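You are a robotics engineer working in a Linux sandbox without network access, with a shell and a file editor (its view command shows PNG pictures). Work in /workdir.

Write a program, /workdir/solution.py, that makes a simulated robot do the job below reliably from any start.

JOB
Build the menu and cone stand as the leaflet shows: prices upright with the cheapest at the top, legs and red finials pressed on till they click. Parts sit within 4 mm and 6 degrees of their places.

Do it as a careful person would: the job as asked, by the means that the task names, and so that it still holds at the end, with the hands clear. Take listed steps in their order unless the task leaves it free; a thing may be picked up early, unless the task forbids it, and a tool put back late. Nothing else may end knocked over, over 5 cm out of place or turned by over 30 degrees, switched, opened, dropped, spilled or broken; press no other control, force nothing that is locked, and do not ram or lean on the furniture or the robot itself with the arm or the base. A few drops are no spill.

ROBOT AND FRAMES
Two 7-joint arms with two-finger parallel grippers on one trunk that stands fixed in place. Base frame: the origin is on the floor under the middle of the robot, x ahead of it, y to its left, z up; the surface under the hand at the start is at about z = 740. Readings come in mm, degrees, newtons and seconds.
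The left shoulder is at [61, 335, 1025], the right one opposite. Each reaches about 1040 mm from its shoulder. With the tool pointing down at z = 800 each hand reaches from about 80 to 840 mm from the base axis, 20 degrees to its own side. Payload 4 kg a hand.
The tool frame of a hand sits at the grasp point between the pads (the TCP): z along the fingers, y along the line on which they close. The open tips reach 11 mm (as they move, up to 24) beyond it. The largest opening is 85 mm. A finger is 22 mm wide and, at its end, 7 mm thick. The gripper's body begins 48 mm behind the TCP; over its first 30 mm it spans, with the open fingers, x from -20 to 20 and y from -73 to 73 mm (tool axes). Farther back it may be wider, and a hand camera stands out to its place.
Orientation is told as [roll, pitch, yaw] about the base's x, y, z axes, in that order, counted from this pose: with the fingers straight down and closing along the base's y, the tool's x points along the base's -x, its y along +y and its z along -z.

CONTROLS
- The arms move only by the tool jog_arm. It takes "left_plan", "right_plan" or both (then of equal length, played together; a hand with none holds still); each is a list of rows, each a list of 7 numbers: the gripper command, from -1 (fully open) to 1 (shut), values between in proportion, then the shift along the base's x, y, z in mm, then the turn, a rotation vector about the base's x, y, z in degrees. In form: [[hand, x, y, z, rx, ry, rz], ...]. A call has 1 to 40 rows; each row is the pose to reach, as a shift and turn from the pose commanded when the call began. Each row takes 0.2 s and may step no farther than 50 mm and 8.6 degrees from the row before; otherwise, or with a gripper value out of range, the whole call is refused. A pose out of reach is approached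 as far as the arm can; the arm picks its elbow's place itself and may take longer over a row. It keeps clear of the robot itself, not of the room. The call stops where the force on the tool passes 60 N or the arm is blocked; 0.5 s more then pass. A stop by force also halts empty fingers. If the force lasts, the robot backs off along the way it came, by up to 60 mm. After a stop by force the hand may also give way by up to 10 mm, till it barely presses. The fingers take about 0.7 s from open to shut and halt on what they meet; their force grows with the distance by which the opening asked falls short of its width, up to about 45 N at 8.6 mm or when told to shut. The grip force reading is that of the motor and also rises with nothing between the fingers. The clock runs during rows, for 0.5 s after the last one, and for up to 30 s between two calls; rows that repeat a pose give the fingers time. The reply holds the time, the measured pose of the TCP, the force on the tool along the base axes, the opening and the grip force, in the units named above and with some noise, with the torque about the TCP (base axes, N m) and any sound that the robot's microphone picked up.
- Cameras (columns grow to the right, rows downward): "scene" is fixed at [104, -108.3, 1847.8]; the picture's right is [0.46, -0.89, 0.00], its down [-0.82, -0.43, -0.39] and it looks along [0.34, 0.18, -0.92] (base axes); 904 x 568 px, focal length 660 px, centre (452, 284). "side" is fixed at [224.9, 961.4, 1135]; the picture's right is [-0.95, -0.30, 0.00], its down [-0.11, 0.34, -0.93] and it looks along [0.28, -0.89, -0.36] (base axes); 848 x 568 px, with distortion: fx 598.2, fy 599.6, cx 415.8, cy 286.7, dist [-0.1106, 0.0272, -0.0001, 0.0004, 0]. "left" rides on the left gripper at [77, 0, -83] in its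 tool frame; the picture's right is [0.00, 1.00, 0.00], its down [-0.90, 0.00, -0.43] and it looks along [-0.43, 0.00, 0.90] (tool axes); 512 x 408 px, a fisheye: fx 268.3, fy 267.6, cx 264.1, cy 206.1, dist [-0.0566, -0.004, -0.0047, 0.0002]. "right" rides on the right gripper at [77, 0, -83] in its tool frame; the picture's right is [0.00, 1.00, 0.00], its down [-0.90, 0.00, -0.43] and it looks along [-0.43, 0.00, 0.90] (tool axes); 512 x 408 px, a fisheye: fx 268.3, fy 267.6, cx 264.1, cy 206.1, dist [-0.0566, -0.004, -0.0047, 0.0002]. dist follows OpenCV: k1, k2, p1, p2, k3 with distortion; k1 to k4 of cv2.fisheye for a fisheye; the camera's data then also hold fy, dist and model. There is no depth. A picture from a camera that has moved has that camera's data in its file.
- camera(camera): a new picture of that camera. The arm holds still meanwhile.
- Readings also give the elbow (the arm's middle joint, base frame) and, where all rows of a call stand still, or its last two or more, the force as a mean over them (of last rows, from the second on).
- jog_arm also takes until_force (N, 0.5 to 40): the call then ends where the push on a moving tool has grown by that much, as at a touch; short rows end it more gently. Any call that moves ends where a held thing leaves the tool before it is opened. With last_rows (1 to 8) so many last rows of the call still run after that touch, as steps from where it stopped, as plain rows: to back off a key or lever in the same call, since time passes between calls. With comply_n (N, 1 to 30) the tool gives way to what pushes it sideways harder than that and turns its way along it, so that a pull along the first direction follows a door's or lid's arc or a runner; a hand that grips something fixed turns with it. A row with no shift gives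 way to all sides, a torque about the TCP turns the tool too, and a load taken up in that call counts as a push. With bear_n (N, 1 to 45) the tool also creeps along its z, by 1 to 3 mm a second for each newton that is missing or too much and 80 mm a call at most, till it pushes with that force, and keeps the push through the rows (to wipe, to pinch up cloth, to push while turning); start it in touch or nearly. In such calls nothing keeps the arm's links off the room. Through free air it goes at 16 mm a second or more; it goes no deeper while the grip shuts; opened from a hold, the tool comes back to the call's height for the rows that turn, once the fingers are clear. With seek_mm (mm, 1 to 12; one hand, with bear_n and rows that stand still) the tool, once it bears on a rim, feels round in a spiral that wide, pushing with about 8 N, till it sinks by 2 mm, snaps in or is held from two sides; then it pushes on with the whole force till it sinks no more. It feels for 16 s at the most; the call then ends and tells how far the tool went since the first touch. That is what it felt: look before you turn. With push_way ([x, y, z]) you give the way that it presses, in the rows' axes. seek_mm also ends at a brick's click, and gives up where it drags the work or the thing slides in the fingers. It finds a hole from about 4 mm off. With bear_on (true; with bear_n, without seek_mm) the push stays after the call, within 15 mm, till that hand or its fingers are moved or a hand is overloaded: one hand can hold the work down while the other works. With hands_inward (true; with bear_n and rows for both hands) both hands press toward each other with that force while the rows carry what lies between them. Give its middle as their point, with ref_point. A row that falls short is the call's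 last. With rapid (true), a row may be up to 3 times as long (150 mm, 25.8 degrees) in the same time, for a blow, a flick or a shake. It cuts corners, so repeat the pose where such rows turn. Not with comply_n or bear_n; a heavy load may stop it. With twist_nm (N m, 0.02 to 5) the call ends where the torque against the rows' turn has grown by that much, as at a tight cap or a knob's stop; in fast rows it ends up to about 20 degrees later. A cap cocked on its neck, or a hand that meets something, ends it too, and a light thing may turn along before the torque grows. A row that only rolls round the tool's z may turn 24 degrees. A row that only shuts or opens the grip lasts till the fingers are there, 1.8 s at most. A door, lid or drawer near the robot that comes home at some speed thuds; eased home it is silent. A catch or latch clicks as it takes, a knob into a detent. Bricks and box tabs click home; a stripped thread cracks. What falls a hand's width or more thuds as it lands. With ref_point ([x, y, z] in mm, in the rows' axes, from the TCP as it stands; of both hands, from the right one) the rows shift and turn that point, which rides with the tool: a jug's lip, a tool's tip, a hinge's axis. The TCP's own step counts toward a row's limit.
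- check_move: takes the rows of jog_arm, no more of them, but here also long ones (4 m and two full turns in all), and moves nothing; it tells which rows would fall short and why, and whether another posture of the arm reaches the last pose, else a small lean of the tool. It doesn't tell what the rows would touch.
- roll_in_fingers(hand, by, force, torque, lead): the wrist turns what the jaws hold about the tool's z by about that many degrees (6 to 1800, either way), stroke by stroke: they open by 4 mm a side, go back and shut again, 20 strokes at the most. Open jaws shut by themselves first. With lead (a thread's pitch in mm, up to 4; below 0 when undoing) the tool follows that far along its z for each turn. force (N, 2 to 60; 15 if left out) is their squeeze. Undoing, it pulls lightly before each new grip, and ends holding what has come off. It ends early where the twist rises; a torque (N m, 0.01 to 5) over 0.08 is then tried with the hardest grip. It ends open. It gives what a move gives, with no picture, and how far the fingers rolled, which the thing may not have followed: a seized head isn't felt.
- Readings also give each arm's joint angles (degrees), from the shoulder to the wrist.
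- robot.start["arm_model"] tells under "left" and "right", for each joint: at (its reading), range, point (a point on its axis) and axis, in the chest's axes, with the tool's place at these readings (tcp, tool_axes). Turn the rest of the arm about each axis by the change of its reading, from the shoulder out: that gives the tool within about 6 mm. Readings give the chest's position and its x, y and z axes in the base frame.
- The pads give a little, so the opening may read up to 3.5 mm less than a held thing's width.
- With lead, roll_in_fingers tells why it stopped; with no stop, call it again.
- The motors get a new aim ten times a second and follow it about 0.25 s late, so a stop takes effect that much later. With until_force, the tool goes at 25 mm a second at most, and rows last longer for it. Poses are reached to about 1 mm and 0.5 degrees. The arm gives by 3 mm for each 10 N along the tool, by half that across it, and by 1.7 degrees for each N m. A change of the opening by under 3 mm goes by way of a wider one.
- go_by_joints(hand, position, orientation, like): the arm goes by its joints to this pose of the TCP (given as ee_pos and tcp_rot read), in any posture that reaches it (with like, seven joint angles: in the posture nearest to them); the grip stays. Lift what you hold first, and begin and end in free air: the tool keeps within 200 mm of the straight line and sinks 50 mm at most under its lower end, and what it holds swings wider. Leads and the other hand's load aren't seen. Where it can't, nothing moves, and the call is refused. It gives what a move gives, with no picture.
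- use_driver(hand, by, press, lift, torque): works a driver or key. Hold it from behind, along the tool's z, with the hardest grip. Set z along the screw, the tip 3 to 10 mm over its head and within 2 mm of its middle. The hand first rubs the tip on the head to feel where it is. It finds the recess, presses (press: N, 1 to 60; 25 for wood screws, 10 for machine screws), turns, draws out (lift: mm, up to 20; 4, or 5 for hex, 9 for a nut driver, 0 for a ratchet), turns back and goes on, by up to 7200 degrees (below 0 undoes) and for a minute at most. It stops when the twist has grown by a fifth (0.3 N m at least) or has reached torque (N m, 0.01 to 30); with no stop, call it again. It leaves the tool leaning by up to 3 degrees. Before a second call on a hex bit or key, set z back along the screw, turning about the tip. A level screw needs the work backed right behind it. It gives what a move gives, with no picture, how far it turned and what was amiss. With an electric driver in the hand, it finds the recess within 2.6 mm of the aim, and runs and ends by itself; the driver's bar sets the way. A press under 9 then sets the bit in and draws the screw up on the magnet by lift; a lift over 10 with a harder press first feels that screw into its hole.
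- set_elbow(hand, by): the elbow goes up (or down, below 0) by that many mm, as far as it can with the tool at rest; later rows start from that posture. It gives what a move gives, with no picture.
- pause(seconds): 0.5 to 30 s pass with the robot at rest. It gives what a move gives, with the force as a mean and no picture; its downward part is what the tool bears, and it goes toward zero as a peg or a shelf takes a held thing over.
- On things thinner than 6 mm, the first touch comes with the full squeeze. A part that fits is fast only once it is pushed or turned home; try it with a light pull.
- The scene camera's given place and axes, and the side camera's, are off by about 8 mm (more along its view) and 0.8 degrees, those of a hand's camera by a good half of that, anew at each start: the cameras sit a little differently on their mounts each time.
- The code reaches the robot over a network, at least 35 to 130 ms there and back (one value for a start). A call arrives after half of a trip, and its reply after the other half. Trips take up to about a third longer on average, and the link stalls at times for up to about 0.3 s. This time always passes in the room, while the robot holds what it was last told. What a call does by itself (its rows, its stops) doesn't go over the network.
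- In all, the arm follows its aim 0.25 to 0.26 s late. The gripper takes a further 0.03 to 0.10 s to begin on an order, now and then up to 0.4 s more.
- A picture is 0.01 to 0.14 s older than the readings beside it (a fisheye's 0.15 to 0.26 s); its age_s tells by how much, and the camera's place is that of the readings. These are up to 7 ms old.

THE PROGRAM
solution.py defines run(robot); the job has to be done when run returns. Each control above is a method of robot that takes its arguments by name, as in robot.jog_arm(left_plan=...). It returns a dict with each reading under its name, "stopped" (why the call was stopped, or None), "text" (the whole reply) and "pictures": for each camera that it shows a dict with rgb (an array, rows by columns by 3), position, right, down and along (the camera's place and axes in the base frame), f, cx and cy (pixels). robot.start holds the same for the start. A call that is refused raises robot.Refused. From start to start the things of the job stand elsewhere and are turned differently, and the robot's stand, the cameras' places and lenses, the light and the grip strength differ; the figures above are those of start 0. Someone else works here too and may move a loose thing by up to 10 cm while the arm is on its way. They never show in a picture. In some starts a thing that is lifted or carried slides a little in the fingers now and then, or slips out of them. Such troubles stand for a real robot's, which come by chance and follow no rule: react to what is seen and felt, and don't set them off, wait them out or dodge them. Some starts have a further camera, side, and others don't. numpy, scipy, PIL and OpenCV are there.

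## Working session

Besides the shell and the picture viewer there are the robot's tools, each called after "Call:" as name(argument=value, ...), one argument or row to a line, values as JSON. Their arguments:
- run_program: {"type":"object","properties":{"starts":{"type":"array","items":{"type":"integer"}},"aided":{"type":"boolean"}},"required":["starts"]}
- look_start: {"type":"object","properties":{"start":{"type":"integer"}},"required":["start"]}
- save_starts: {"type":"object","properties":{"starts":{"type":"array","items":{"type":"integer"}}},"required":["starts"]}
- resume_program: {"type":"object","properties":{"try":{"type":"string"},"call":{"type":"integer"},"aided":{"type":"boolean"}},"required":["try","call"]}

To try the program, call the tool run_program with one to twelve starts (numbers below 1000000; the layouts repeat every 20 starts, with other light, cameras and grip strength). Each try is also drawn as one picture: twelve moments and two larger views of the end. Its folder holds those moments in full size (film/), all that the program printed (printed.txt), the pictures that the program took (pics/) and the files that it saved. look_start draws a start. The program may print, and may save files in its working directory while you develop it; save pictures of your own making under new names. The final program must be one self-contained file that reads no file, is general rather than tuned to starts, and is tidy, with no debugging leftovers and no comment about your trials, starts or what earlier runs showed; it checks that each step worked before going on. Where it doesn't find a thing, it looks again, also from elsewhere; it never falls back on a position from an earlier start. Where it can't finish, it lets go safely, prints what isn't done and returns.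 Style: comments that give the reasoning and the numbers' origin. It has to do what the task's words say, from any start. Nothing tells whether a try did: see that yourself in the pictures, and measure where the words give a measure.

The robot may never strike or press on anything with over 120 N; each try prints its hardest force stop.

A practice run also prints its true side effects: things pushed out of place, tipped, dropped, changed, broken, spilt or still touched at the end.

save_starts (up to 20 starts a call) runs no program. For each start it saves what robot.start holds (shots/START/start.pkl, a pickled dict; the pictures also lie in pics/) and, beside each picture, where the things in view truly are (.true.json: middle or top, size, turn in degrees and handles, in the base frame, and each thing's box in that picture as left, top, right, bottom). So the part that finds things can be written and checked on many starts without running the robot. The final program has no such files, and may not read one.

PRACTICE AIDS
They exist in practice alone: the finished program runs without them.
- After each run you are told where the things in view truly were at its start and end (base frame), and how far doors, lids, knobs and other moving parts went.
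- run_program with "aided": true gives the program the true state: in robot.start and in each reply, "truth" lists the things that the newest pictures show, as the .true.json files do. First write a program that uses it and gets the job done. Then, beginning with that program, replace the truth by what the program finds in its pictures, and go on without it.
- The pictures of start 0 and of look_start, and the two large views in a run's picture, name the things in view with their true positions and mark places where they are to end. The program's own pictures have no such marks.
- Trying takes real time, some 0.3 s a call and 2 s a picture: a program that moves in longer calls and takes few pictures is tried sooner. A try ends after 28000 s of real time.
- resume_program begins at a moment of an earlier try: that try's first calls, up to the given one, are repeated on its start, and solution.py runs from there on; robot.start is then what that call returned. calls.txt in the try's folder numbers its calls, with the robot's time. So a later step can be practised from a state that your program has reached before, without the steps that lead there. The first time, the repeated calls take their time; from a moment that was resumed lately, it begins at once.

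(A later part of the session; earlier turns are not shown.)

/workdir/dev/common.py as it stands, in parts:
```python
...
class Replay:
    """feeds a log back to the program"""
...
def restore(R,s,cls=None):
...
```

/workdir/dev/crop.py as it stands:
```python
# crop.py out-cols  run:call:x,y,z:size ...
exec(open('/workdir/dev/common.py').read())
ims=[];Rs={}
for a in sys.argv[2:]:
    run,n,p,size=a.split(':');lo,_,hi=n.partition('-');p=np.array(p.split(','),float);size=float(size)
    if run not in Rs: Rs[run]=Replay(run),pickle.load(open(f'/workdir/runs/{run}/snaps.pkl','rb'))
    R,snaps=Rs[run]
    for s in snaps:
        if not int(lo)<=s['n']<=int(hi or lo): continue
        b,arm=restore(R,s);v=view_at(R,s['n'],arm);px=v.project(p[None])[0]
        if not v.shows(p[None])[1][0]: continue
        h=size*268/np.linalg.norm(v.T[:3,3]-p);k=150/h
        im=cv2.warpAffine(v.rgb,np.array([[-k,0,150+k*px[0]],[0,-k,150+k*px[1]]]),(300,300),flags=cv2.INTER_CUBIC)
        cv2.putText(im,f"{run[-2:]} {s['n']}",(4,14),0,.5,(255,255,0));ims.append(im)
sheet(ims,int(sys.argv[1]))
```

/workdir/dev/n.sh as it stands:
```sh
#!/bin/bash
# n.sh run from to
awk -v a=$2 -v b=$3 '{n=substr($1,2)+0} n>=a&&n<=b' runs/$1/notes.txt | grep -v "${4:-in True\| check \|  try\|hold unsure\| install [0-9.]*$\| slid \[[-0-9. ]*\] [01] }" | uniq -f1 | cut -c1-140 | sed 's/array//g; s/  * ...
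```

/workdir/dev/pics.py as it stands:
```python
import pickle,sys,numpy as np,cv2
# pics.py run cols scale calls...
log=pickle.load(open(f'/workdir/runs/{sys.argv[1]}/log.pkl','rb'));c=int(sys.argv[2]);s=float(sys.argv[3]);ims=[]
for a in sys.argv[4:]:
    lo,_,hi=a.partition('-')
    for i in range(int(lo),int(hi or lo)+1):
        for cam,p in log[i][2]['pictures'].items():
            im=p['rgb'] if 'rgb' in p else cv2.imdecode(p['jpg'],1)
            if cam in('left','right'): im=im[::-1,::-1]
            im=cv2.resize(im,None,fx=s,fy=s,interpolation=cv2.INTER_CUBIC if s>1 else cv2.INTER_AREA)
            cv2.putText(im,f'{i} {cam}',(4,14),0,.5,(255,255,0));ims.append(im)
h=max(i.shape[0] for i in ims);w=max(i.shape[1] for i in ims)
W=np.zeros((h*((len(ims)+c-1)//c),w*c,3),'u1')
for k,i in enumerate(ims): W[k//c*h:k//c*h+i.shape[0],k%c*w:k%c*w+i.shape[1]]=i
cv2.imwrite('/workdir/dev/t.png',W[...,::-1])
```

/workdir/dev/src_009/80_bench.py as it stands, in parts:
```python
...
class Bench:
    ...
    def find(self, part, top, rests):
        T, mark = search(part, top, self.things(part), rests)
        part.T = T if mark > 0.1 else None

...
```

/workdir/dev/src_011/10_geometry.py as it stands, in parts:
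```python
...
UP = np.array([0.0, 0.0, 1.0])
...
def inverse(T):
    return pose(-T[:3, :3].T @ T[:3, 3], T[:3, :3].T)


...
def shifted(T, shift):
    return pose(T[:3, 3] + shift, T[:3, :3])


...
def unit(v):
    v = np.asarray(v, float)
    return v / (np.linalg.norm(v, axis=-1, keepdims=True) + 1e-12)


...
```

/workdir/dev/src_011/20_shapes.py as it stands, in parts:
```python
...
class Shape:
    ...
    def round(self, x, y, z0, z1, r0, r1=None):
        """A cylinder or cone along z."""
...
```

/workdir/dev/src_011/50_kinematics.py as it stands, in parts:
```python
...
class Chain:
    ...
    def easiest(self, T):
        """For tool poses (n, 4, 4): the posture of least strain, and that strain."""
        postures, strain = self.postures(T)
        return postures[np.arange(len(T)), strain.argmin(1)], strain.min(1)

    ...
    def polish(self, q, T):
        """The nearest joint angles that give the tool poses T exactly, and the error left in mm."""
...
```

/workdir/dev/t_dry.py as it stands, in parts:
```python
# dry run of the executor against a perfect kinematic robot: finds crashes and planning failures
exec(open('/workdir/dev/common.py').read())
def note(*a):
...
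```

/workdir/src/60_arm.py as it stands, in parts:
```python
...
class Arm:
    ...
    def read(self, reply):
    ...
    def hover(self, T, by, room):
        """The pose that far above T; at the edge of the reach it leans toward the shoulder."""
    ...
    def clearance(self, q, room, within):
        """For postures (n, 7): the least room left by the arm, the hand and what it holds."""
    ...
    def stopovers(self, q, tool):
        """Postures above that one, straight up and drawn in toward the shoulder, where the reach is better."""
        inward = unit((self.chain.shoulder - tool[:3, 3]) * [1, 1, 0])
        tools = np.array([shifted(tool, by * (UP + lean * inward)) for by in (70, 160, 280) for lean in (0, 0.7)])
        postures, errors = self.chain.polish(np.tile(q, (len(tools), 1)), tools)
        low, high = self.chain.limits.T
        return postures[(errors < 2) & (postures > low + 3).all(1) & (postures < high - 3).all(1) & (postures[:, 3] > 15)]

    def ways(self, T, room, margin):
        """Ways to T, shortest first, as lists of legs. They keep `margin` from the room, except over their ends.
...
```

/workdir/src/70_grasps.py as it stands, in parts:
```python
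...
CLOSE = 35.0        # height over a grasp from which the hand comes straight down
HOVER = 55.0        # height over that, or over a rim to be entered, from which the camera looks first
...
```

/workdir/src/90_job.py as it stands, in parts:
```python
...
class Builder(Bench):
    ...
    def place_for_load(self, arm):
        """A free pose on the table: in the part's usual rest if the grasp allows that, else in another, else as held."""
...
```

View /workdir/dev/t.png

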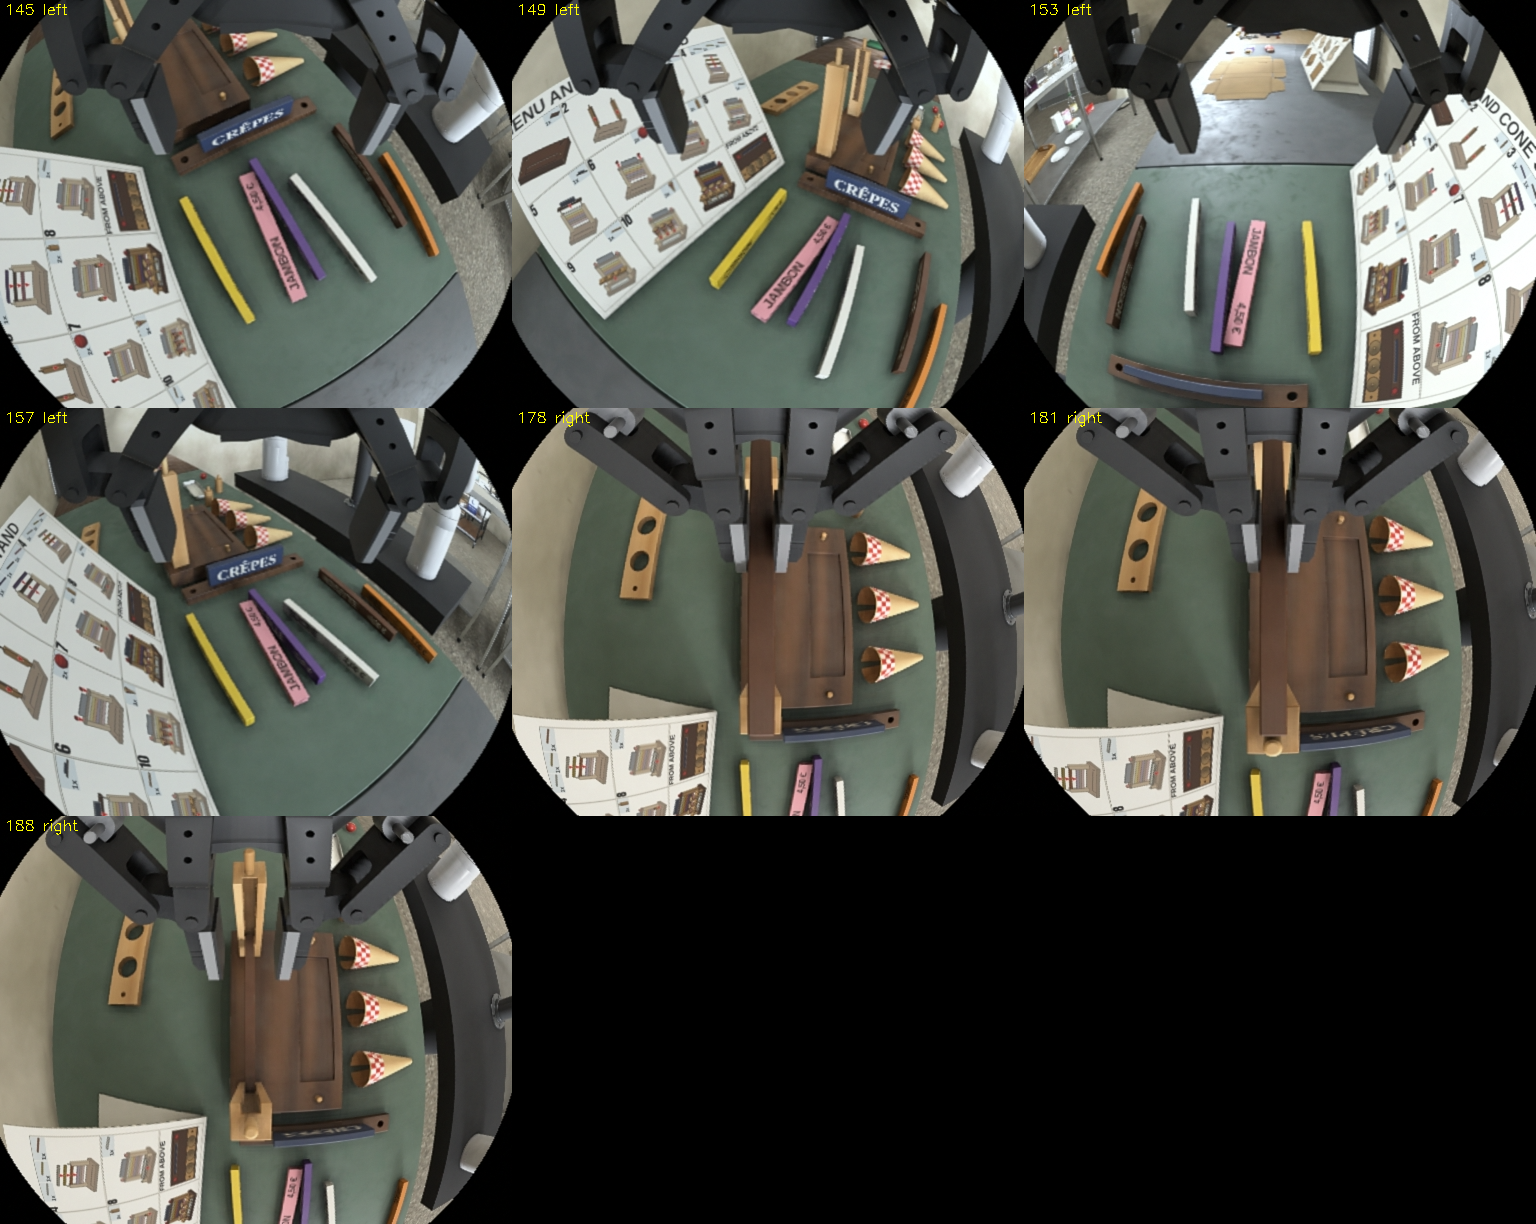

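```bash
cd /workdir; export OMP_NUM_THREADS=1 OPENBLAS_NUM_THREADS=1; python3 dev/pics.py 014_start72 4 0.75 137 296-374 488-501 783; python3 - <<'E'
import pickle
log=pickle.load(open('/workdir/runs/014_start72/log.pkl','rb'))
last=None
for i,(n,k,r) in enumerate(log[:900]):
    if n=='camera':
        t=[(x['centre'],x.get('turn'),x.get('tilt')) for x in r.get('truth',[]) if 'post' in x['name']]
        if t!=last and 130<i and (i<400 or i>770): print(i,t)
        last=t
E
```

```text
137 [([663.0, 26.0, 768.0], None, 98), ([527.0, -190.0, 864.0], None, 0)]
152 [([667.0, 27.0, 767.0], None, 98), ([527.0, -190.0, 864.0], None, 0)]
193 [([667.0, -5.0, 767.0], None, 98), ([527.0, -190.0, 864.0], None, 0)]
237 [([666.0, -3.0, 857.0], None, 98), ([527.0, -190.0, 864.0], None, 0)]
241 [([667.0, -193.0, 846.0], None, 89), ([527.0, -190.0, 864.0], None, 0)]
247 [([667.0, -191.0, 755.0], None, 90), ([527.0, -190.0, 864.0], None, 0)]
261 [([669.0, -191.0, 844.0], None, 90), ([527.0, -190.0, 864.0], None, 0)]
268 [([685.0, -185.0, 755.0], None, 90), ([527.0, -190.0, 864.0], None, 0)]
310 [([684.0, -186.0, 845.0], None, 90), ([527.0, -190.0, 864.0], None, 0)]
314 [([532.0, 20.0, 944.0], None, 0), ([527.0, -190.0, 864.0], None, 0)]
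317 [([533.0, 19.0, 900.0], None, 0), ([527.0, -190.0, 864.0], None, 0)]
326 [([532.0, 16.0, 946.0], None, 0), ([527.0, -190.0, 864.0], None, 0)]
329 [([534.0, 21.0, 901.0], None, 0), ([527.0, -190.0, 864.0], None, 0)]
340 [([532.0, 21.0, 864.0], None, 0), ([527.0, -190.0, 864.0], None, 0)]
356 [([537.0, 19.0, 955.0], None, 6), ([527.0, -190.0, 864.0], None, 0)]
360 [([535.0, 21.0, 944.0], None, 0), ([527.0, -190.0, 864.0], None, 0)]
363 [([531.0, 20.0, 902.0], None, 1), ([527.0, -190.0, 864.0], None, 0)]
374 [([531.0, 21.0, 864.0], None, 0), ([527.0, -190.0, 864.0], None, 0)]
783 [([531.0, 23.0, 864.0], None, 1), ([527.0, -189.0, 864.0], None, 0)]
812 [([532.0, 24.0, 864.0], None, 2), ([527.0, -190.0, 864.0], None, 0)]
846 [([532.0, 23.0, 864.0], None, 1), ([528.0, -186.0, 932.0], None, 1)]
849 [([532.0, 21.0, 864.0], None, 0), ([526.0, -200.0, 890.0], None, 5)]
861 [([531.0, 21.0, 864.0], None, 0), ([524.0, -349.0, 755.0], None, 90)]
875 [([531.0, 18.0, 864.0], None, 2), ([524.0, -349.0, 755.0], None, 90)]
```

View /workdir/dev/t.png

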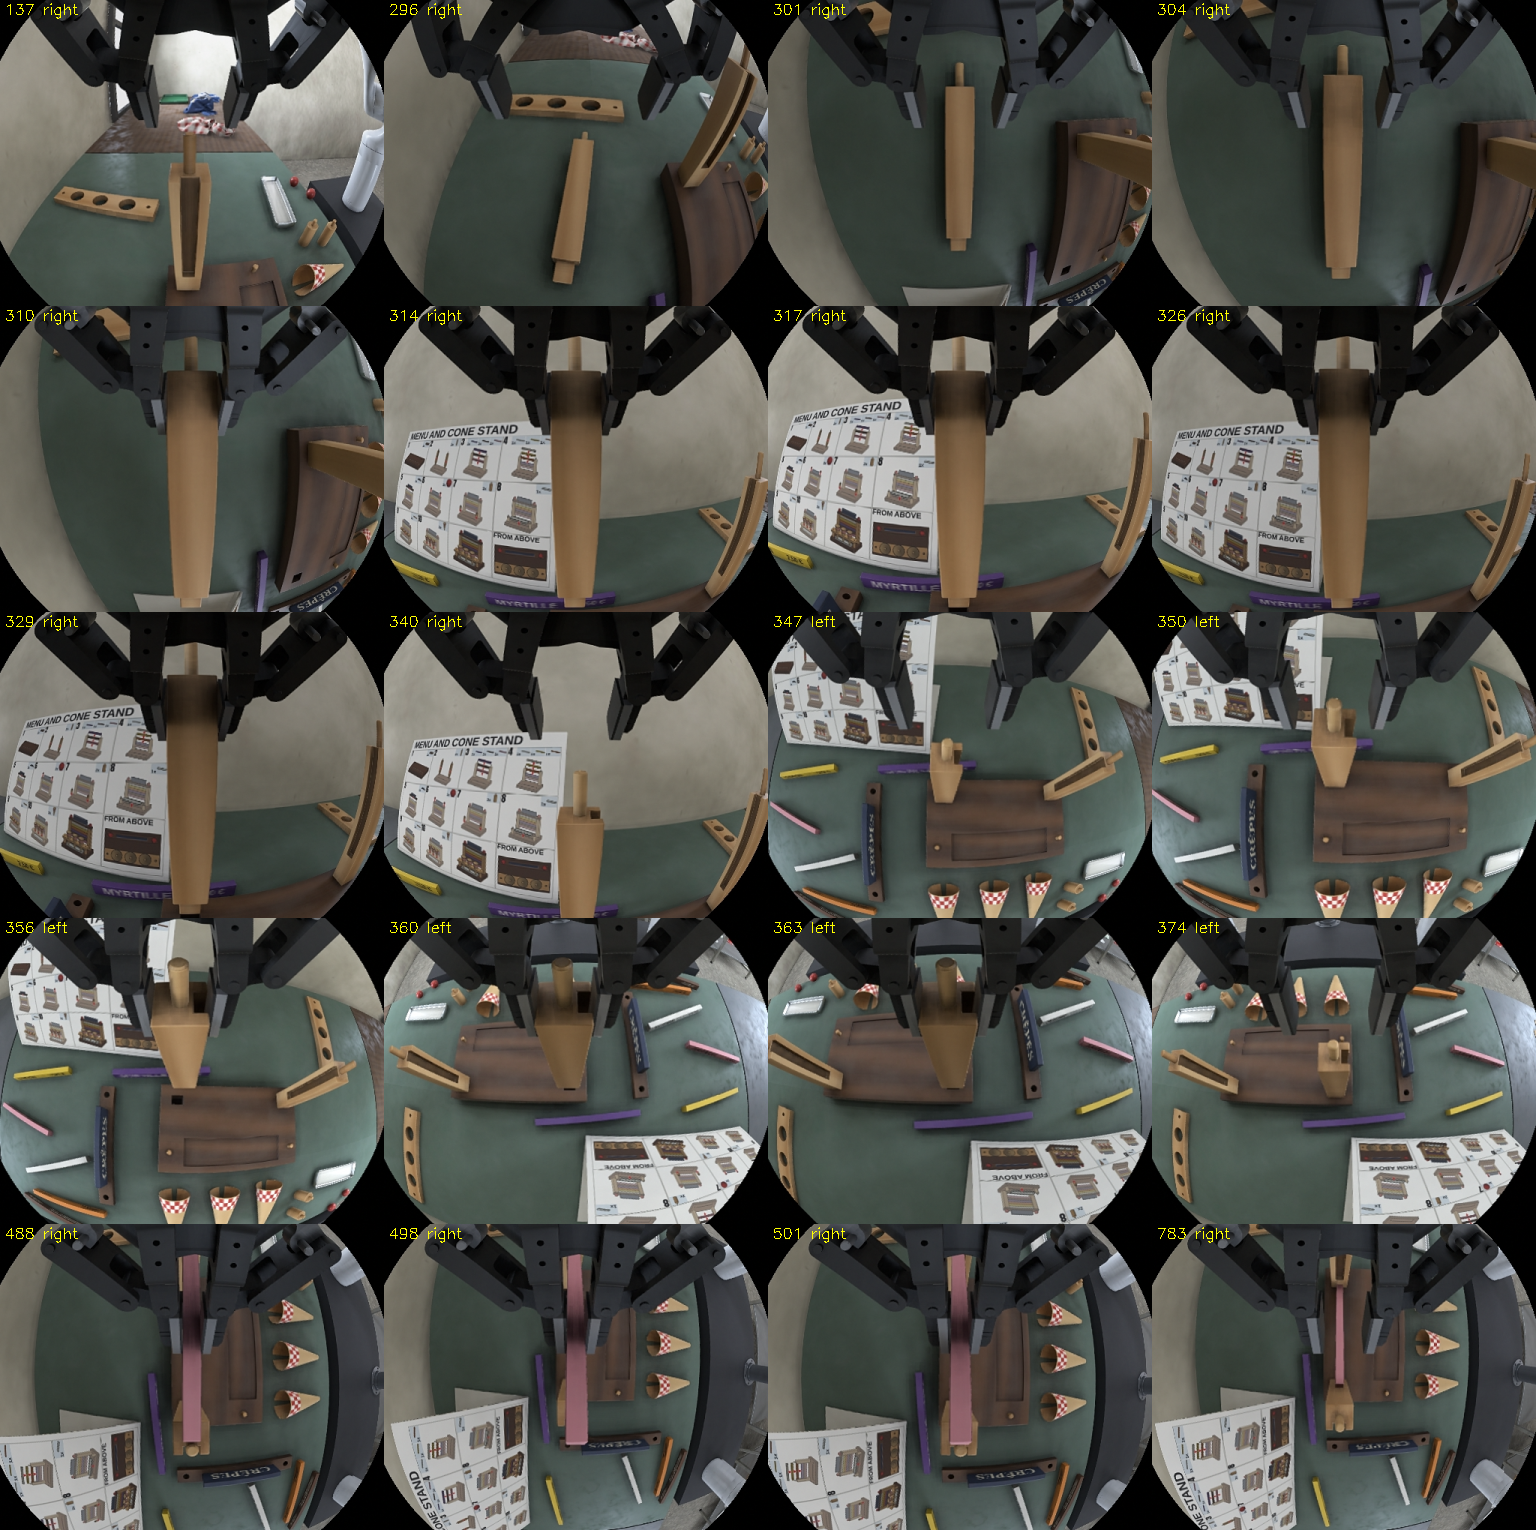

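```bash
cd /workdir; for s in 74 75; do echo == $s; grep -n "DROP top" -A14 runs/014_start$s/notes.txt | cut -c1-130 | sed 's/array//g; s/  */ /g' | head -18; done; echo == 69;  grep "DROP leg" -A22 runs/014_start69/notes.txt | cut -c1-130 | sed 's/array//g; s/  */ /g' | grep -v "  try"| head -20; echo == 60;  dev/n.sh 014_start60 0 2000 | head -50
cat > dev/tr.py <<'E'
# tr.py run name from to : truth of a thing whenever it changes
import pickle,sys
log=pickle.load(open(f'/workdir/runs/{sys.argv[1]}/log.pkl','rb'));last=None
for i,(n,k,r) in enumerate(log):
    if n=='camera' and int(sys.argv[3])<=i<=int(sys.argv[4]):
        t=[(x['centre'],x.get('tilt')) for x in r.get('truth',[]) if sys.argv[2] in x['name']]
        if t and t!=last: print(i,t);last=t
E
```

```text
== 74
35:[251] DROP top rail [ 481.2 169.1 1039.1]
36-[253] SETBACK the top rail has slipped out of the fingers
37-[288] try 0.8 [455.6 227.6 772.9] [-0. 0.3 1. ] f0.04 s0.19 n1563 v3.9 m-795
38-[288] try 1.0 [455. 221.8 768. ] [0. 0. 1.] f0.04 s0.18 n1482 v4.0 m-977
39-[288] try 0.8 [456.6 226.4 763.7] [-0. 0.1 1. ] f0.07 s0.17 n1489 v4.0 m-861
40-[288] try 1.0 [455.3 221.9 768. ] [-0. -0. 1.] f0.04 s0.19 n1482 v3.6 m-881
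41-[288] try 0.8 [456.1 226.2 763.3] [ 0.1 -0.1 1. ] f0.06 s0.14 n1372 v3.2 m-729
42-[288] try 1.0 [449.2 227.7 755. ] [ 0. 1. -0.] f0.09 s0.13 n1330 v0.9 m-257
43-[288] look for top rail 260 [449. 225.3 768.5] None
44-[340] SETBACK the top rail is nowhere to be seen
45-[372] try 0.8 [448.1 223.7 767.3] [0. 0.1 1. ] f0.06 s0.19 n1432 v3.8 m-707
46-[372] try 1.0 [445.3 221.8 768. ] [0. 0. 1.] f0.04 s0.15 n1518 v4.2 m-1275
47-[372] try 0.8 [447.1 223.7 767.1] [0. 0.1 1. ] f0.06 s0.19 n1436 v3.9 m-734
48-[372] try 1.0 [445.3 221.8 768. ] [-0. -0. 1.] f0.04 s0.15 n1517 v3.6 m-1088
49-[372] try 0.8 [446.8 223.6 767.5] [-0. -0.1 1. ] f0.06 s0.19 n1435 v3.2 m-588
== 75
59:[320] DROP top rail [ 426.9 -94.4 1062.8]
60-[322] SETBACK the top rail has slipped out of the fingers
61-[359] try 0.8 [233.8 -67.2 757.4] [-0.6 -0.8 0.2] f0.77 s0.87 n406 v4.6 m773
62-[359] try 1.0 [234. -67.4 756. ] [-1. 0. 0.2] f0.67 s0.73 n408 v4.5 m693
63-[359] try 0.8 [233.8 -67.2 757.4] [-1. 0. 0.2] f0.76 s0.87 n406 v4.4 m745
64-[359] try 1.0 [224.1 -63.7 756. ] [-1. -0. 0.2] f0.09 s0.17 n333 v2.0 m-119
65-[359] try 0.8 [226.1 -65.5 758.5] [-0.8 0.1 -0.5] f0.19 s0.32 n406 v2.6 m-25
66-[359] try 1.0 [229.2 -67.4 797.5] [-0. -0. -1.] f0.11 s0.12 n572 v3.3 m-443
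67-[359] try 0.8 [233.8 -67.2 757.4] [0. 1. 0.2] f0.75 s0.86 n406 v4.3 m721
68-[359] try 1.0 [229.2 -67.5 797.5] [ 0. 0. -1.] f0.13 s0.12 n573 v3.0 m-391
69-[359] try 0.8 [226.1 -65.4 758.5] [ 0.1 0.8 -0.5] f0.19 s0.32 n406 v2.9 m-26
70-[359] disturbed cone [ 298.6 -166.5 756. ] [233.8 -67.2 757.4]
71-[359] try 0.8 [ 248.9 -183.1 756. ] [-1. -0.2 0.2] f0.36 s0.66 n414 v2.4 m246
72-[359] try 1.0 [ 250.6 -182.8 756. ] [-1. 0. 0.2] f0.62 s0.75 n419 v2.3 m380
73-[359] try 0.8 [ 249. -183.1 756.1] [-1. 0. 0.2] f0.34 s0.65 n417 v2.6 m261
== 69
[480] DROP leg [449.9 -54.4 887.8]
[482] SETBACK the leg has slipped out of the fingers
[519] try 0.8 [347.1 -57. 756. ] [-0.8 0.6 0.2] f0.80 s0.87 n458 v5.4 m1021
[519] try 1.0 [347.3 -56.9 756. ] [-1. -0. 0.2] f0.71 s0.84 n455 v5.5 m1220
[519] try 0.8 [347.1 -57. 756. ] [-1. -0. 0.2] f0.80 s0.87 n457 v5.4 m1038
[519] try 0.8 [347.2 -57. 756. ] [-0. 1. 0.2] f0.81 s0.88 n456 v5.6 m1084
[519] try 1.0 [348.9 -57. 797.5] [ 0. -0. -1.] f0.08 s0.15 n734 v2.8 m-421
[519] try 0.8 [347.6 -56.8 760. ] [-0. 1. -0.3] f0.04 s0.16 n530 v2.3 m-187
[519] disturbed cone [348.7 -67.5 756. ] [347.3 -56.9 756. ]
[519] try 0.8 [427.3 -47.1 746.8] [ 0.3 0.4 -0.8] f0.09 s0.22 n256 v2.4 m-63
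[519] try 0.8 [423.8 -47.6 748.9] [-0.5 0. -0.9] f0.10 s0.24 n266 v2.4 m-58
[519] try 0.8 [427.5 -45.1 742.5] [-0.5 -0. 0.9] f0.09 s0.21 n252 v2.2 m-60
[519] try 0.8 [423.8 -47.6 748.9] [-0.5 0. -0.9] f0.10 s0.24 n266 v2.4 m-58
[519] try 0.8 [427.5 -45.1 742.5] [-0.5 -0. 0.9] f0.09 s0.21 n252 v2.2 m-60
[519] look for leg 260 [422.7 -54.5 759.5] None
[569] SETBACK the leg is nowhere to be seen
[603] try 0.8 [421.1 -53.1 737.1] [-0.2 0. -1. ] f0.08 s0.23 n297 v2.0 m-57
[603] try 0.8 [421.2 -53.8 737.2] [-0.2 0. -1. ] f0.07 s0.23 n308 v2.0 m-58
[603] try 0.8 [421.5 -52.2 741.2] [-0.2 0.2 1. ] f0.07 s0.18 n289 v1.9 m-74
[603] try 0.8 [421.2 -53.8 737.2] [-0.2 0. -1. ] f0.07 s0.23 n308 v2.0 m-58
== 60
[70] DROP post [ 533.4 -226.1 787.7]
[72] SETBACK the post has slipped out of the fingers
[106] look for post 260 [ 525.3 -278.9 761.2] (([ 525.4, -279.4, 755. ]), ([ 1., 0., -0.]))
[141] == post relay 4.0
[251] DROP brown slat [ 548.1 222.1 1090.2]
[253] SETBACK the brown slat has slipped out of the fingers
[287] look for brown slat 260 [543.4 244.2 760.2] None
[339] SETBACK the brown slat is nowhere to be seen
[372] look for brown slat 260 [543.7 242.9 772.4] (([541.9, 236.3, 770.2]), ([-0.2, 0. , 1. ]))
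[372] text 0.64 0.07
[450] DROP finial [ 565.8 -237.8 968.7]
[452] SETBACK the finial has slipped out of the fingers
[485] look for finial 260 [ 464.7 -349.5 758.1] (([ 467.4, -347.3, 752.5]), ([-1. , -0. , 0.2]))
[485] hole 64 -121
[551] press finial 15 True -3.148432098668536 3 1
[573] slid [-3.9 0.4 4.5 1. ] 3 0.59 0.7
[686] DROP cone [470.6 33.5 983.8]
[688] SETBACK the cone has slipped out of the fingers
[723] look for cone 260 [441.9 -32.9 893.1] None
[746] look for cone 260 [ 56.5 -74.9 833.6] None
[821] look for cone 750 [ -28.1 -156.8 781.9] None
[838] look for cone 750 [ -86.6 -210.2 753.7] None
[838] SETBACK the cone is nowhere to be seen
[871] look for cone 260 [456.6 -55.2 899.8] None
[921] SETBACK the cone is nowhere to be seen
[955] look for cone 260 [459.3 -51.5 895.5] None
[1023] look for cone 750 [ 153.7 -137.1 800. ] None
[1040] look for cone 750 [ 46.5 -160.1 826.6] None
[1040] SETBACK the cone is nowhere to be seen
```

```bash
cd /workdir; export OMP_NUM_THREADS=1 OPENBLAS_NUM_THREADS=1; python3 dev/tr.py 014_start74 top 250 300; python3 dev/tr.py 014_start75 top 320 360;python3 dev/tr.py 014_start60 cone 686 730;  grep -v "  try" runs/014_start75/notes.txt | tail -12 | cut -c1-150; python3 dev/crop.py 6 014_start74:272-288:450,225,760:130 014_start69:500-519:425,-50,760:70 014_start60:706-723:463,-15,855:110 014_start63:224-240:470,141,770:130 014_start75:343-359:330,-120,760:160 014_start60:270-287:543,240,765:130
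```

```text
250 [([527.0, 228.0, 858.0], 0)]
260 [([467.0, 241.0, 752.0], 103)]
329 [([330.0, -120.0, 752.0], 103)]
693 [([482.0, 28.0, 832.0], 0), ([348.0, 125.0, 755.0], 79), ([463.0, -15.0, 855.0], 79), ([349.0, -59.0, 755.0], 79)]
[320] DROP top rail [ 426.9  -94.4 1062.8]
[322] SETBACK the top rail has slipped out of the fingers
[359] disturbed cone [ 298.6 -166.5  756. ] [233.8 -67.2 757.4]
[359] disturbed cone [298.5 -74.5 756. ] [ 250.6 -182.8  756. ]
[359] look for top rail 260 [335.2 -22.8 774. ] None
[375] look for top rail 260 [ 328.9 -119.   756.8] None
[427] SETBACK the top rail is nowhere to be seen
[462] look for top rail 260 [ 349.2 -162.9  776.8] None
[478] look for top rail 260 [ 343.8 -122.5  770.6] None
[529] SETBACK the top rail is nowhere to be seen
[564] look for top rail 260 [ 329.6 -121.8  756.4] None
[614] SETBACK the top rail is nowhere to be seen
```

View /workdir/dev/t.png

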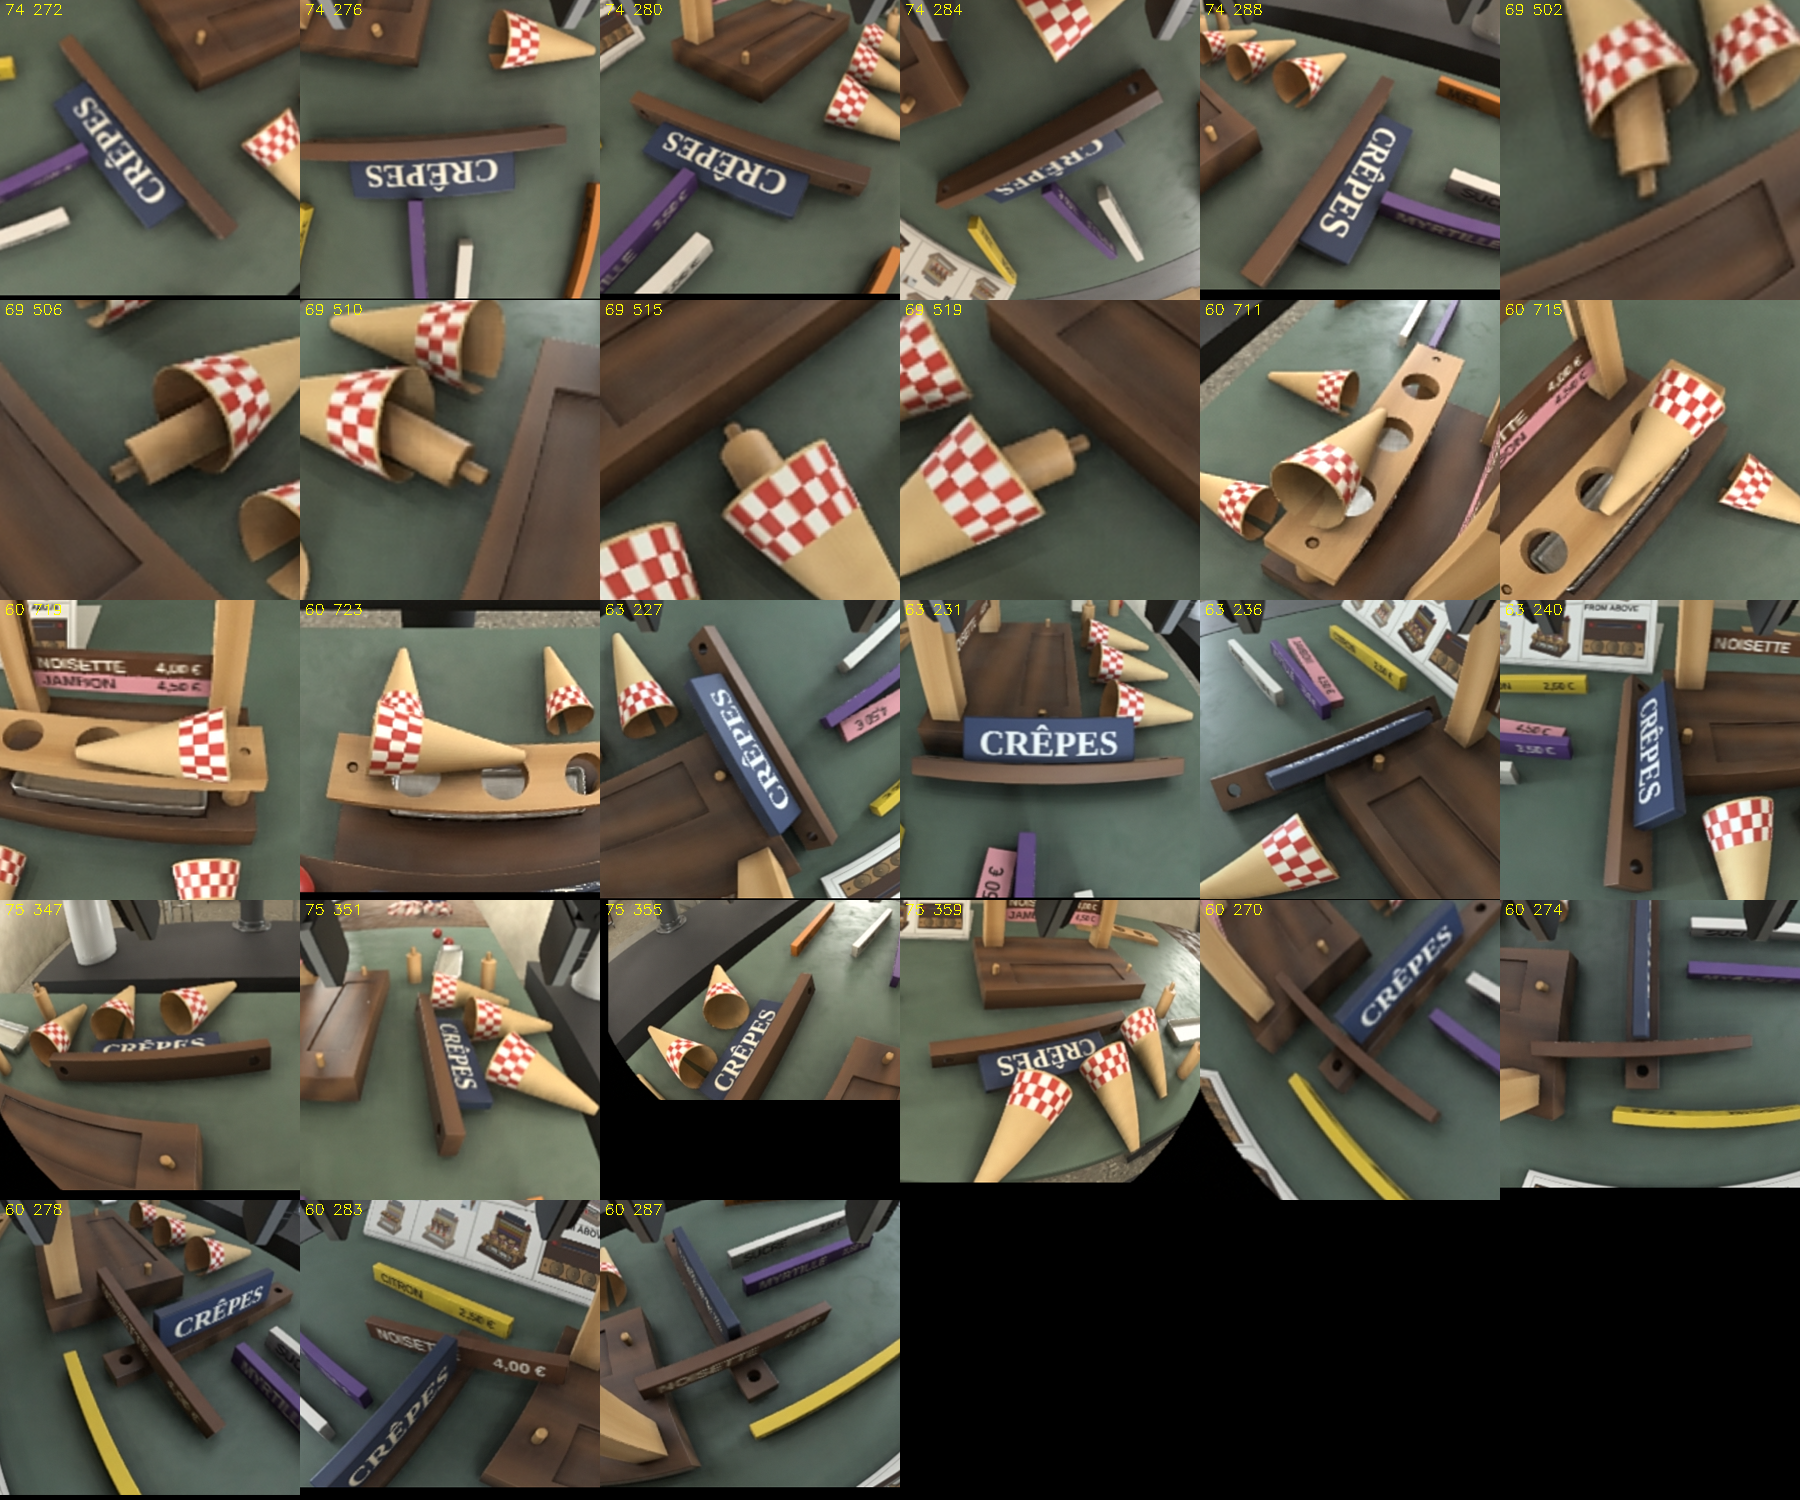

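```bash
cd /workdir; export OMP_NUM_THREADS=1 OPENBLAS_NUM_THREADS=1; cat > dev/slips.py <<'E'
import pickle,glob,re,sys,os
for d in sorted(glob.glob('/workdir/runs/0*')):
    if not any(os.path.basename(d).startswith(p) for p in sys.argv[1:]) or not os.path.exists(d+'/notes.txt'): continue
    L=open(d+'/notes.txt').read().split('\n');log=None
    for i,l in enumerate(L):
        if 'slipped' in l and 'DROP' not in L[i-1]:
            log=log or pickle.load(open(d+'/log.pkl','rb'))
            n=int(l[1:l.index(']')]);name,k,r=log[n];side='left' if 'left_plan' in k else 'right'
            nxt=next((x for x in L[i+1:] if 'look for' in x and not x.endswith('None')),'')
            print(os.path.basename(d)[:3],d.split('start')[1],n,l.split('the ')[1].split(' has')[0],[round(v) for v in r.get(side+'_ee_pos',[])],re.sub(r'array|\s+|[()]','',nxt[nxt.find('(('):])[:60])
E
python3 dev/slips.py 009 010 011 014
```

```text
009 21 502 trough [485, -467, 864] 
009 27 812 cone [331, 7, 1003] 
009 28 161 pink slat [648, 377, 862] 
009 28 306 white slat [535, 382, 860] 
009 30 534 leg [413, -45, 958] 
009 33 592 finial [679, 51, 984] 
009 39 299 white slat [463, 221, 862] 
010 51 1815 finial [656, 197, 788] 
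011 102 198 purple slat [545, 200, 1033] 
011 102 669 cone [471, -52, 1013] 
011 111 293 yellow slat [579, 311, 859] 
011 114 390 finial [545, -262, 970] 
011 114 498 leg [447, 18, 892] 
011 114 575 trough [377, -329, 860] 
011 117 211 brown slat [304, 422, 860] 
011 119 621 cone [555, -200, 1081] 
014 72 263 post [598, -182, 1033] 
014 72 391 pink slat [544, 319, 934] 
014 79 214 finial [430, -588, 859] 
```

```bash
cd /workdir; export OMP_NUM_THREADS=1 OPENBLAS_NUM_THREADS=1; cat dev/ed.py; cat > dev/t_way.py <<'E'
exec(open('/workdir/dev/common.py').read())
R=Replay('014_start63');snaps=pickle.load(open('/workdir/runs/014_start63/snaps.pkl','rb'))
s=[s for s in snaps if s['n']==301][0];b,arm=restore(R,s,Builder)
for n,k,r in R.log[296:310]: print(n,list(k),str(r.get('text'))[:150].replace('\n',' '))
print(arm.side,arm.T,arm.q,arm.load.name,arm.load.T,arm.chain.limits.T)
room=b.room(arm);print(arm.clearance(arm.q[None],room,40),len(arm.stopovers(arm.q,arm.T)))
o=b.arms[arm.side=='left'];print(o.T[:3,3],o.q)
try:
    end=b.place_for_load(arm);print(end)
    T=end@inverse(arm.hold);H=arm.hover(shifted(T,CLOSE*UP),HOVER,room);print(H,arm.chain.easiest(H[None]))
    for m in (32,14): print([len(w) for w in arm.ways(H,room,m)])
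except Setback as e: print(e)
E
python3 dev/t_way.py
```

```text
import re
def sub(f,a,b):
    f='/workdir/src/'+f;s=open(f).read();assert s.count(a)==1,(f,a[:60],s.count(a));open(f,'w').write(s.replace(a,b))
def cut(f,a,z,b):
    """replace from the start of a up to (not including) z"""
    f='/workdir/src/'+f;s=open(f).read();assert s.count(a)==1,(f,a,s.count(a));i=s.index(a);j=s.index(z,i+1) if z else len(s);open(f,'w').write(s[:i]+b+s[j:])
jog_arm ['left_plan'] t: 458.5 left_ee_pos: [425.0, 159.2, 794.2] left_tcp_rot: [-3.1, 0.0, -2.5] left_contact_force: [-0.3, -0.8, -0.4] left_torque: [0.03, -0.01, -0.02] l
jog_arm ['left_plan', 'until_force'] t: 461.8 left_ee_pos: [426.2, 160.2, 763.9] left_tcp_rot: [-3.1, 0.0, -2.5] left_contact_force: [-0.1, 0.0, 0.5] left_torque: [0.01, 0.02, 0.0] left_o
jog_arm ['left_plan'] t: 463.2 left_ee_pos: [425.7, 159.6, 763.7] left_tcp_rot: [-3.1, -0.1, -2.5] left_contact_force: [1.3, -0.1, 0.5] left_mean force: [0.06, -0.16, 0.1] 
jog_arm ['left_plan'] t: 465.1 left_ee_pos: [425.5, 160.9, 853.8] left_tcp_rot: [-3.1, 0.0, -2.5] left_contact_force: [-0.1, 0.2, -1.5] left_torque: [0.01, 0.01, 0.0] left_
pause ['seconds'] t: 466.2 left_ee_pos: [425.5, 160.9, 853.4] left_tcp_rot: [-3.1, 0.1, -2.5] left_contact_force: [-1.1, 0.0, -1.4] left_mean force: [0.11, 0.25, -1.03]
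camera ['camera'] taken
left [[ -1.     0.04  -0.   425.5 ]
 [  0.04   1.    -0.05 160.9 ]
 [  0.    -0.05  -1.   853.4 ]
 [  0.     0.     0.     1.  ]] [  55.4   32.9   47.3  113.3  -36.5   48.7 -164.8] top rail [[  1.     0.01  -0.04 471.17]
 [ -0.04   0.05  -1.   186.39]
 [ -0.     1.     0.05 842.56]
 [  0.     0.     0.     1.  ]] [[-175. -126. -175.    2. -175. -117. -175.]
 [ 175.  126.  175.  145.  175.  117.  175.]]
[21.8] 0
[ 329.3 -520.2 1079.2] [ 5.5  1.8 42.9 99.  -1.4 79.3  2.6]
[[   1.     -0.      0.07  569.06]
 [   0.07    0.05   -1.   -202.07]
 [  -0.      1.      0.05  755.1 ]
 [   0.      0.      0.      1.  ]]
[[  -1.     -0.07    0.07  525.04]
 [  -0.08    0.99   -0.13 -230.76]
 [  -0.06   -0.14   -0.99  855.69]
 [   0.      0.      0.      1.  ]] (array([[ 49.47,  62.68,  -0.  ,  37.64,  -2.12,  71.26, 126.9 ]]), array([0.16]))
[]
[]
```

```bash
cd /workdir; export OMP_NUM_THREADS=1 OPENBLAS_NUM_THREADS=1; cat >> dev/t_way.py <<'E'
tool=arm.T;inward = unit((arm.chain.shoulder - tool[:3, 3]) * [1, 1, 0])
tools = np.array([shifted(tool, by * (UP + lean * inward)) for by in (0,70, 160, 280) for lean in (0, 0.7)])
print(*arm.chain.polish(np.tile(arm.q, (len(tools), 1)), tools),sep='\n')
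print(arm.chain.easiest(tools))
E
python3 dev/t_way.py | tail -20; cat dev/t_dry.py
```

```text
 [   0.      0.      0.      1.  ]] (array([[ 49.47,  62.68,  -0.  ,  37.64,  -2.12,  71.26, 126.9 ]]), array([0.16]))
[]
[]
[[  55.35   32.91   47.29  113.22  -36.5    48.8  -164.81]
 [  55.35   32.91   47.29  113.22  -36.5    48.8  -164.81]
 [  60.45   26.26   53.33  107.77  -28.24   58.77 -172.24]
 [  65.64   20.     56.43  116.28  -24.37   54.52 -173.78]
 [  65.8    19.83   59.08   97.8   -21.01   72.62 -179.32]
 [  89.49   -4.78   65.02  115.05    1.56   65.9  -202.64]
 [  70.66   18.16   69.19   79.25  -20.08   93.95 -181.38]
 [  17.41  -15.47   -1.69  103.24   -3.45   91.43 -196.65]]
[0.   0.   0.   0.   0.   0.01 0.01 2.56]
(array([[  1.32,  29.7 , -29.58, 111.99,  17.14,  41.68, 142.24],
       [  1.32,  29.7 , -29.58, 111.99,  17.14,  41.68, 142.24],
       [ -3.57,  23.29, -35.47, 106.44,  13.02,  53.62, 145.34],
       [-12.44,  18.66, -44.03, 114.9 ,  13.  ,  50.83, 144.43],
       [ -9.76,  17.74, -42.83,  96.38,   9.84,  69.26, 147.57],
       [-65.78,  10.43, -98.25, 113.57,   8.26,  66.69, 146.83],
       [-10.69,  14.57, -45.17,  77.69,   7.56,  90.41, 149.25],
       [ 54.99, -17.48,  22.  , 103.28,   3.76,  91.46, 148.81]]), array([0.05, 0.05, 0.05, 0.06, 0.06, 0.44, 0.06, 0.08]))
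# dry run of the executor against a perfect kinematic robot: finds crashes and planning failures
exec(open('/workdir/dev/common.py').read())
def note(*a):
    if a[0]=='SETBACK' or '-v' in sys.argv: print(*a,flush=True)
class Dry:
    class Refused(Exception): pass
    def __init__(s,b): s.b=b;s.rows=0
    def rep(s,**k):
        r={'stopped':None,**k}
        for a in s.b.arms:
            T=getattr(a,'_T',a.T);r.update({a.side+'_ee_pos':T[:3,3],a.side+'_tcp_rot':Rotation.from_matrix(T[:3,:3]@TOOL_DOWN).as_euler('xyz',degrees=True),a.side+'_joint angles':getattr(a,'_q',a.q),a.side+'_opening':getattr(a,'_o',85),a.side+'_contact_force':[0,0,0],a.side+'_torque':[0,0,0]})
        return r
    def jog_arm(s,**k):
        a=s.b.arms['right_plan' in k];rows=np.array(k[a.side+'_plan']);assert len(rows)<=40;s.rows+=len(rows)+2.5
        prev=a.T;q=a.q
        for r in rows:
            T=pose(a.T[:3,3]+r[1:4],turn(r[4:])@a.T[:3,:3]);d,g=gap(T,prev);assert d<50 and g<8.6,(d,g);prev=T
            q=a.chain.polish(q[None],T[None])[0][0]
        if 'until_force' in k and a.load and a.load.kind!='cone' and len(rows)>1: T=shifted(T,5*UP)
        a._T=T;e=a.chain.easiest(T[None])[0][0];a._q=q if not np.isfinite(a.chain.strain(e)) or abs(e-q).max()>100 else a.chain.polish(e[None],T[None])[0][0]
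        a._o=max(a.asked,getattr(a,'_w',0))
        return s.rep(heard="snap" if "until_force" in k and (a.asked==0 and not a.load or a.load and a.load.kind in CLICKING and a.T[2,3]>800) else "")
    def check_move(s,**k): return {}
    def set_elbow(s,**k): return s.rep()
    def pause(s,**k): return s.rep()
    width=0
class G: firmness=support=1;change=np.zeros(6);sure=True
Arm.picture=lambda s:None
Bench.confirm=lambda *a:None;Bench.measure_hold=lambda *a,**k:G;Bench.measure_stand=lambda *a:[G];Bench.take_stock=lambda s,v:setattr(s,'table',s._table)
fit=lambda *a,**k:None
_grip=Builder.grip
def grip(s,arm,part,grasp): arm._w=grasp.width;return _grip(s,arm,part,grasp)
Builder.grip=grip
Bench.check_seated=lambda *a:None;is_shown=lambda *a:True
def dry(run):
    b=stock(run);b.__class__=Builder;b.robot=Dry(b)
    for a in b.arms:a.robot=b.robot
    return b
for run in sys.argv[1:] if not globals().get('LIB') else ():
    if run[0]=='-':continue
    b=dry(run);t0=time.time();b._table,b.table=b.table,None
    b.build();print(run,[p.name for p in b.parts[2:] if p.step is None],'rows s',b.robot.rows*.2,round(time.time()-t0),flush=True)
```

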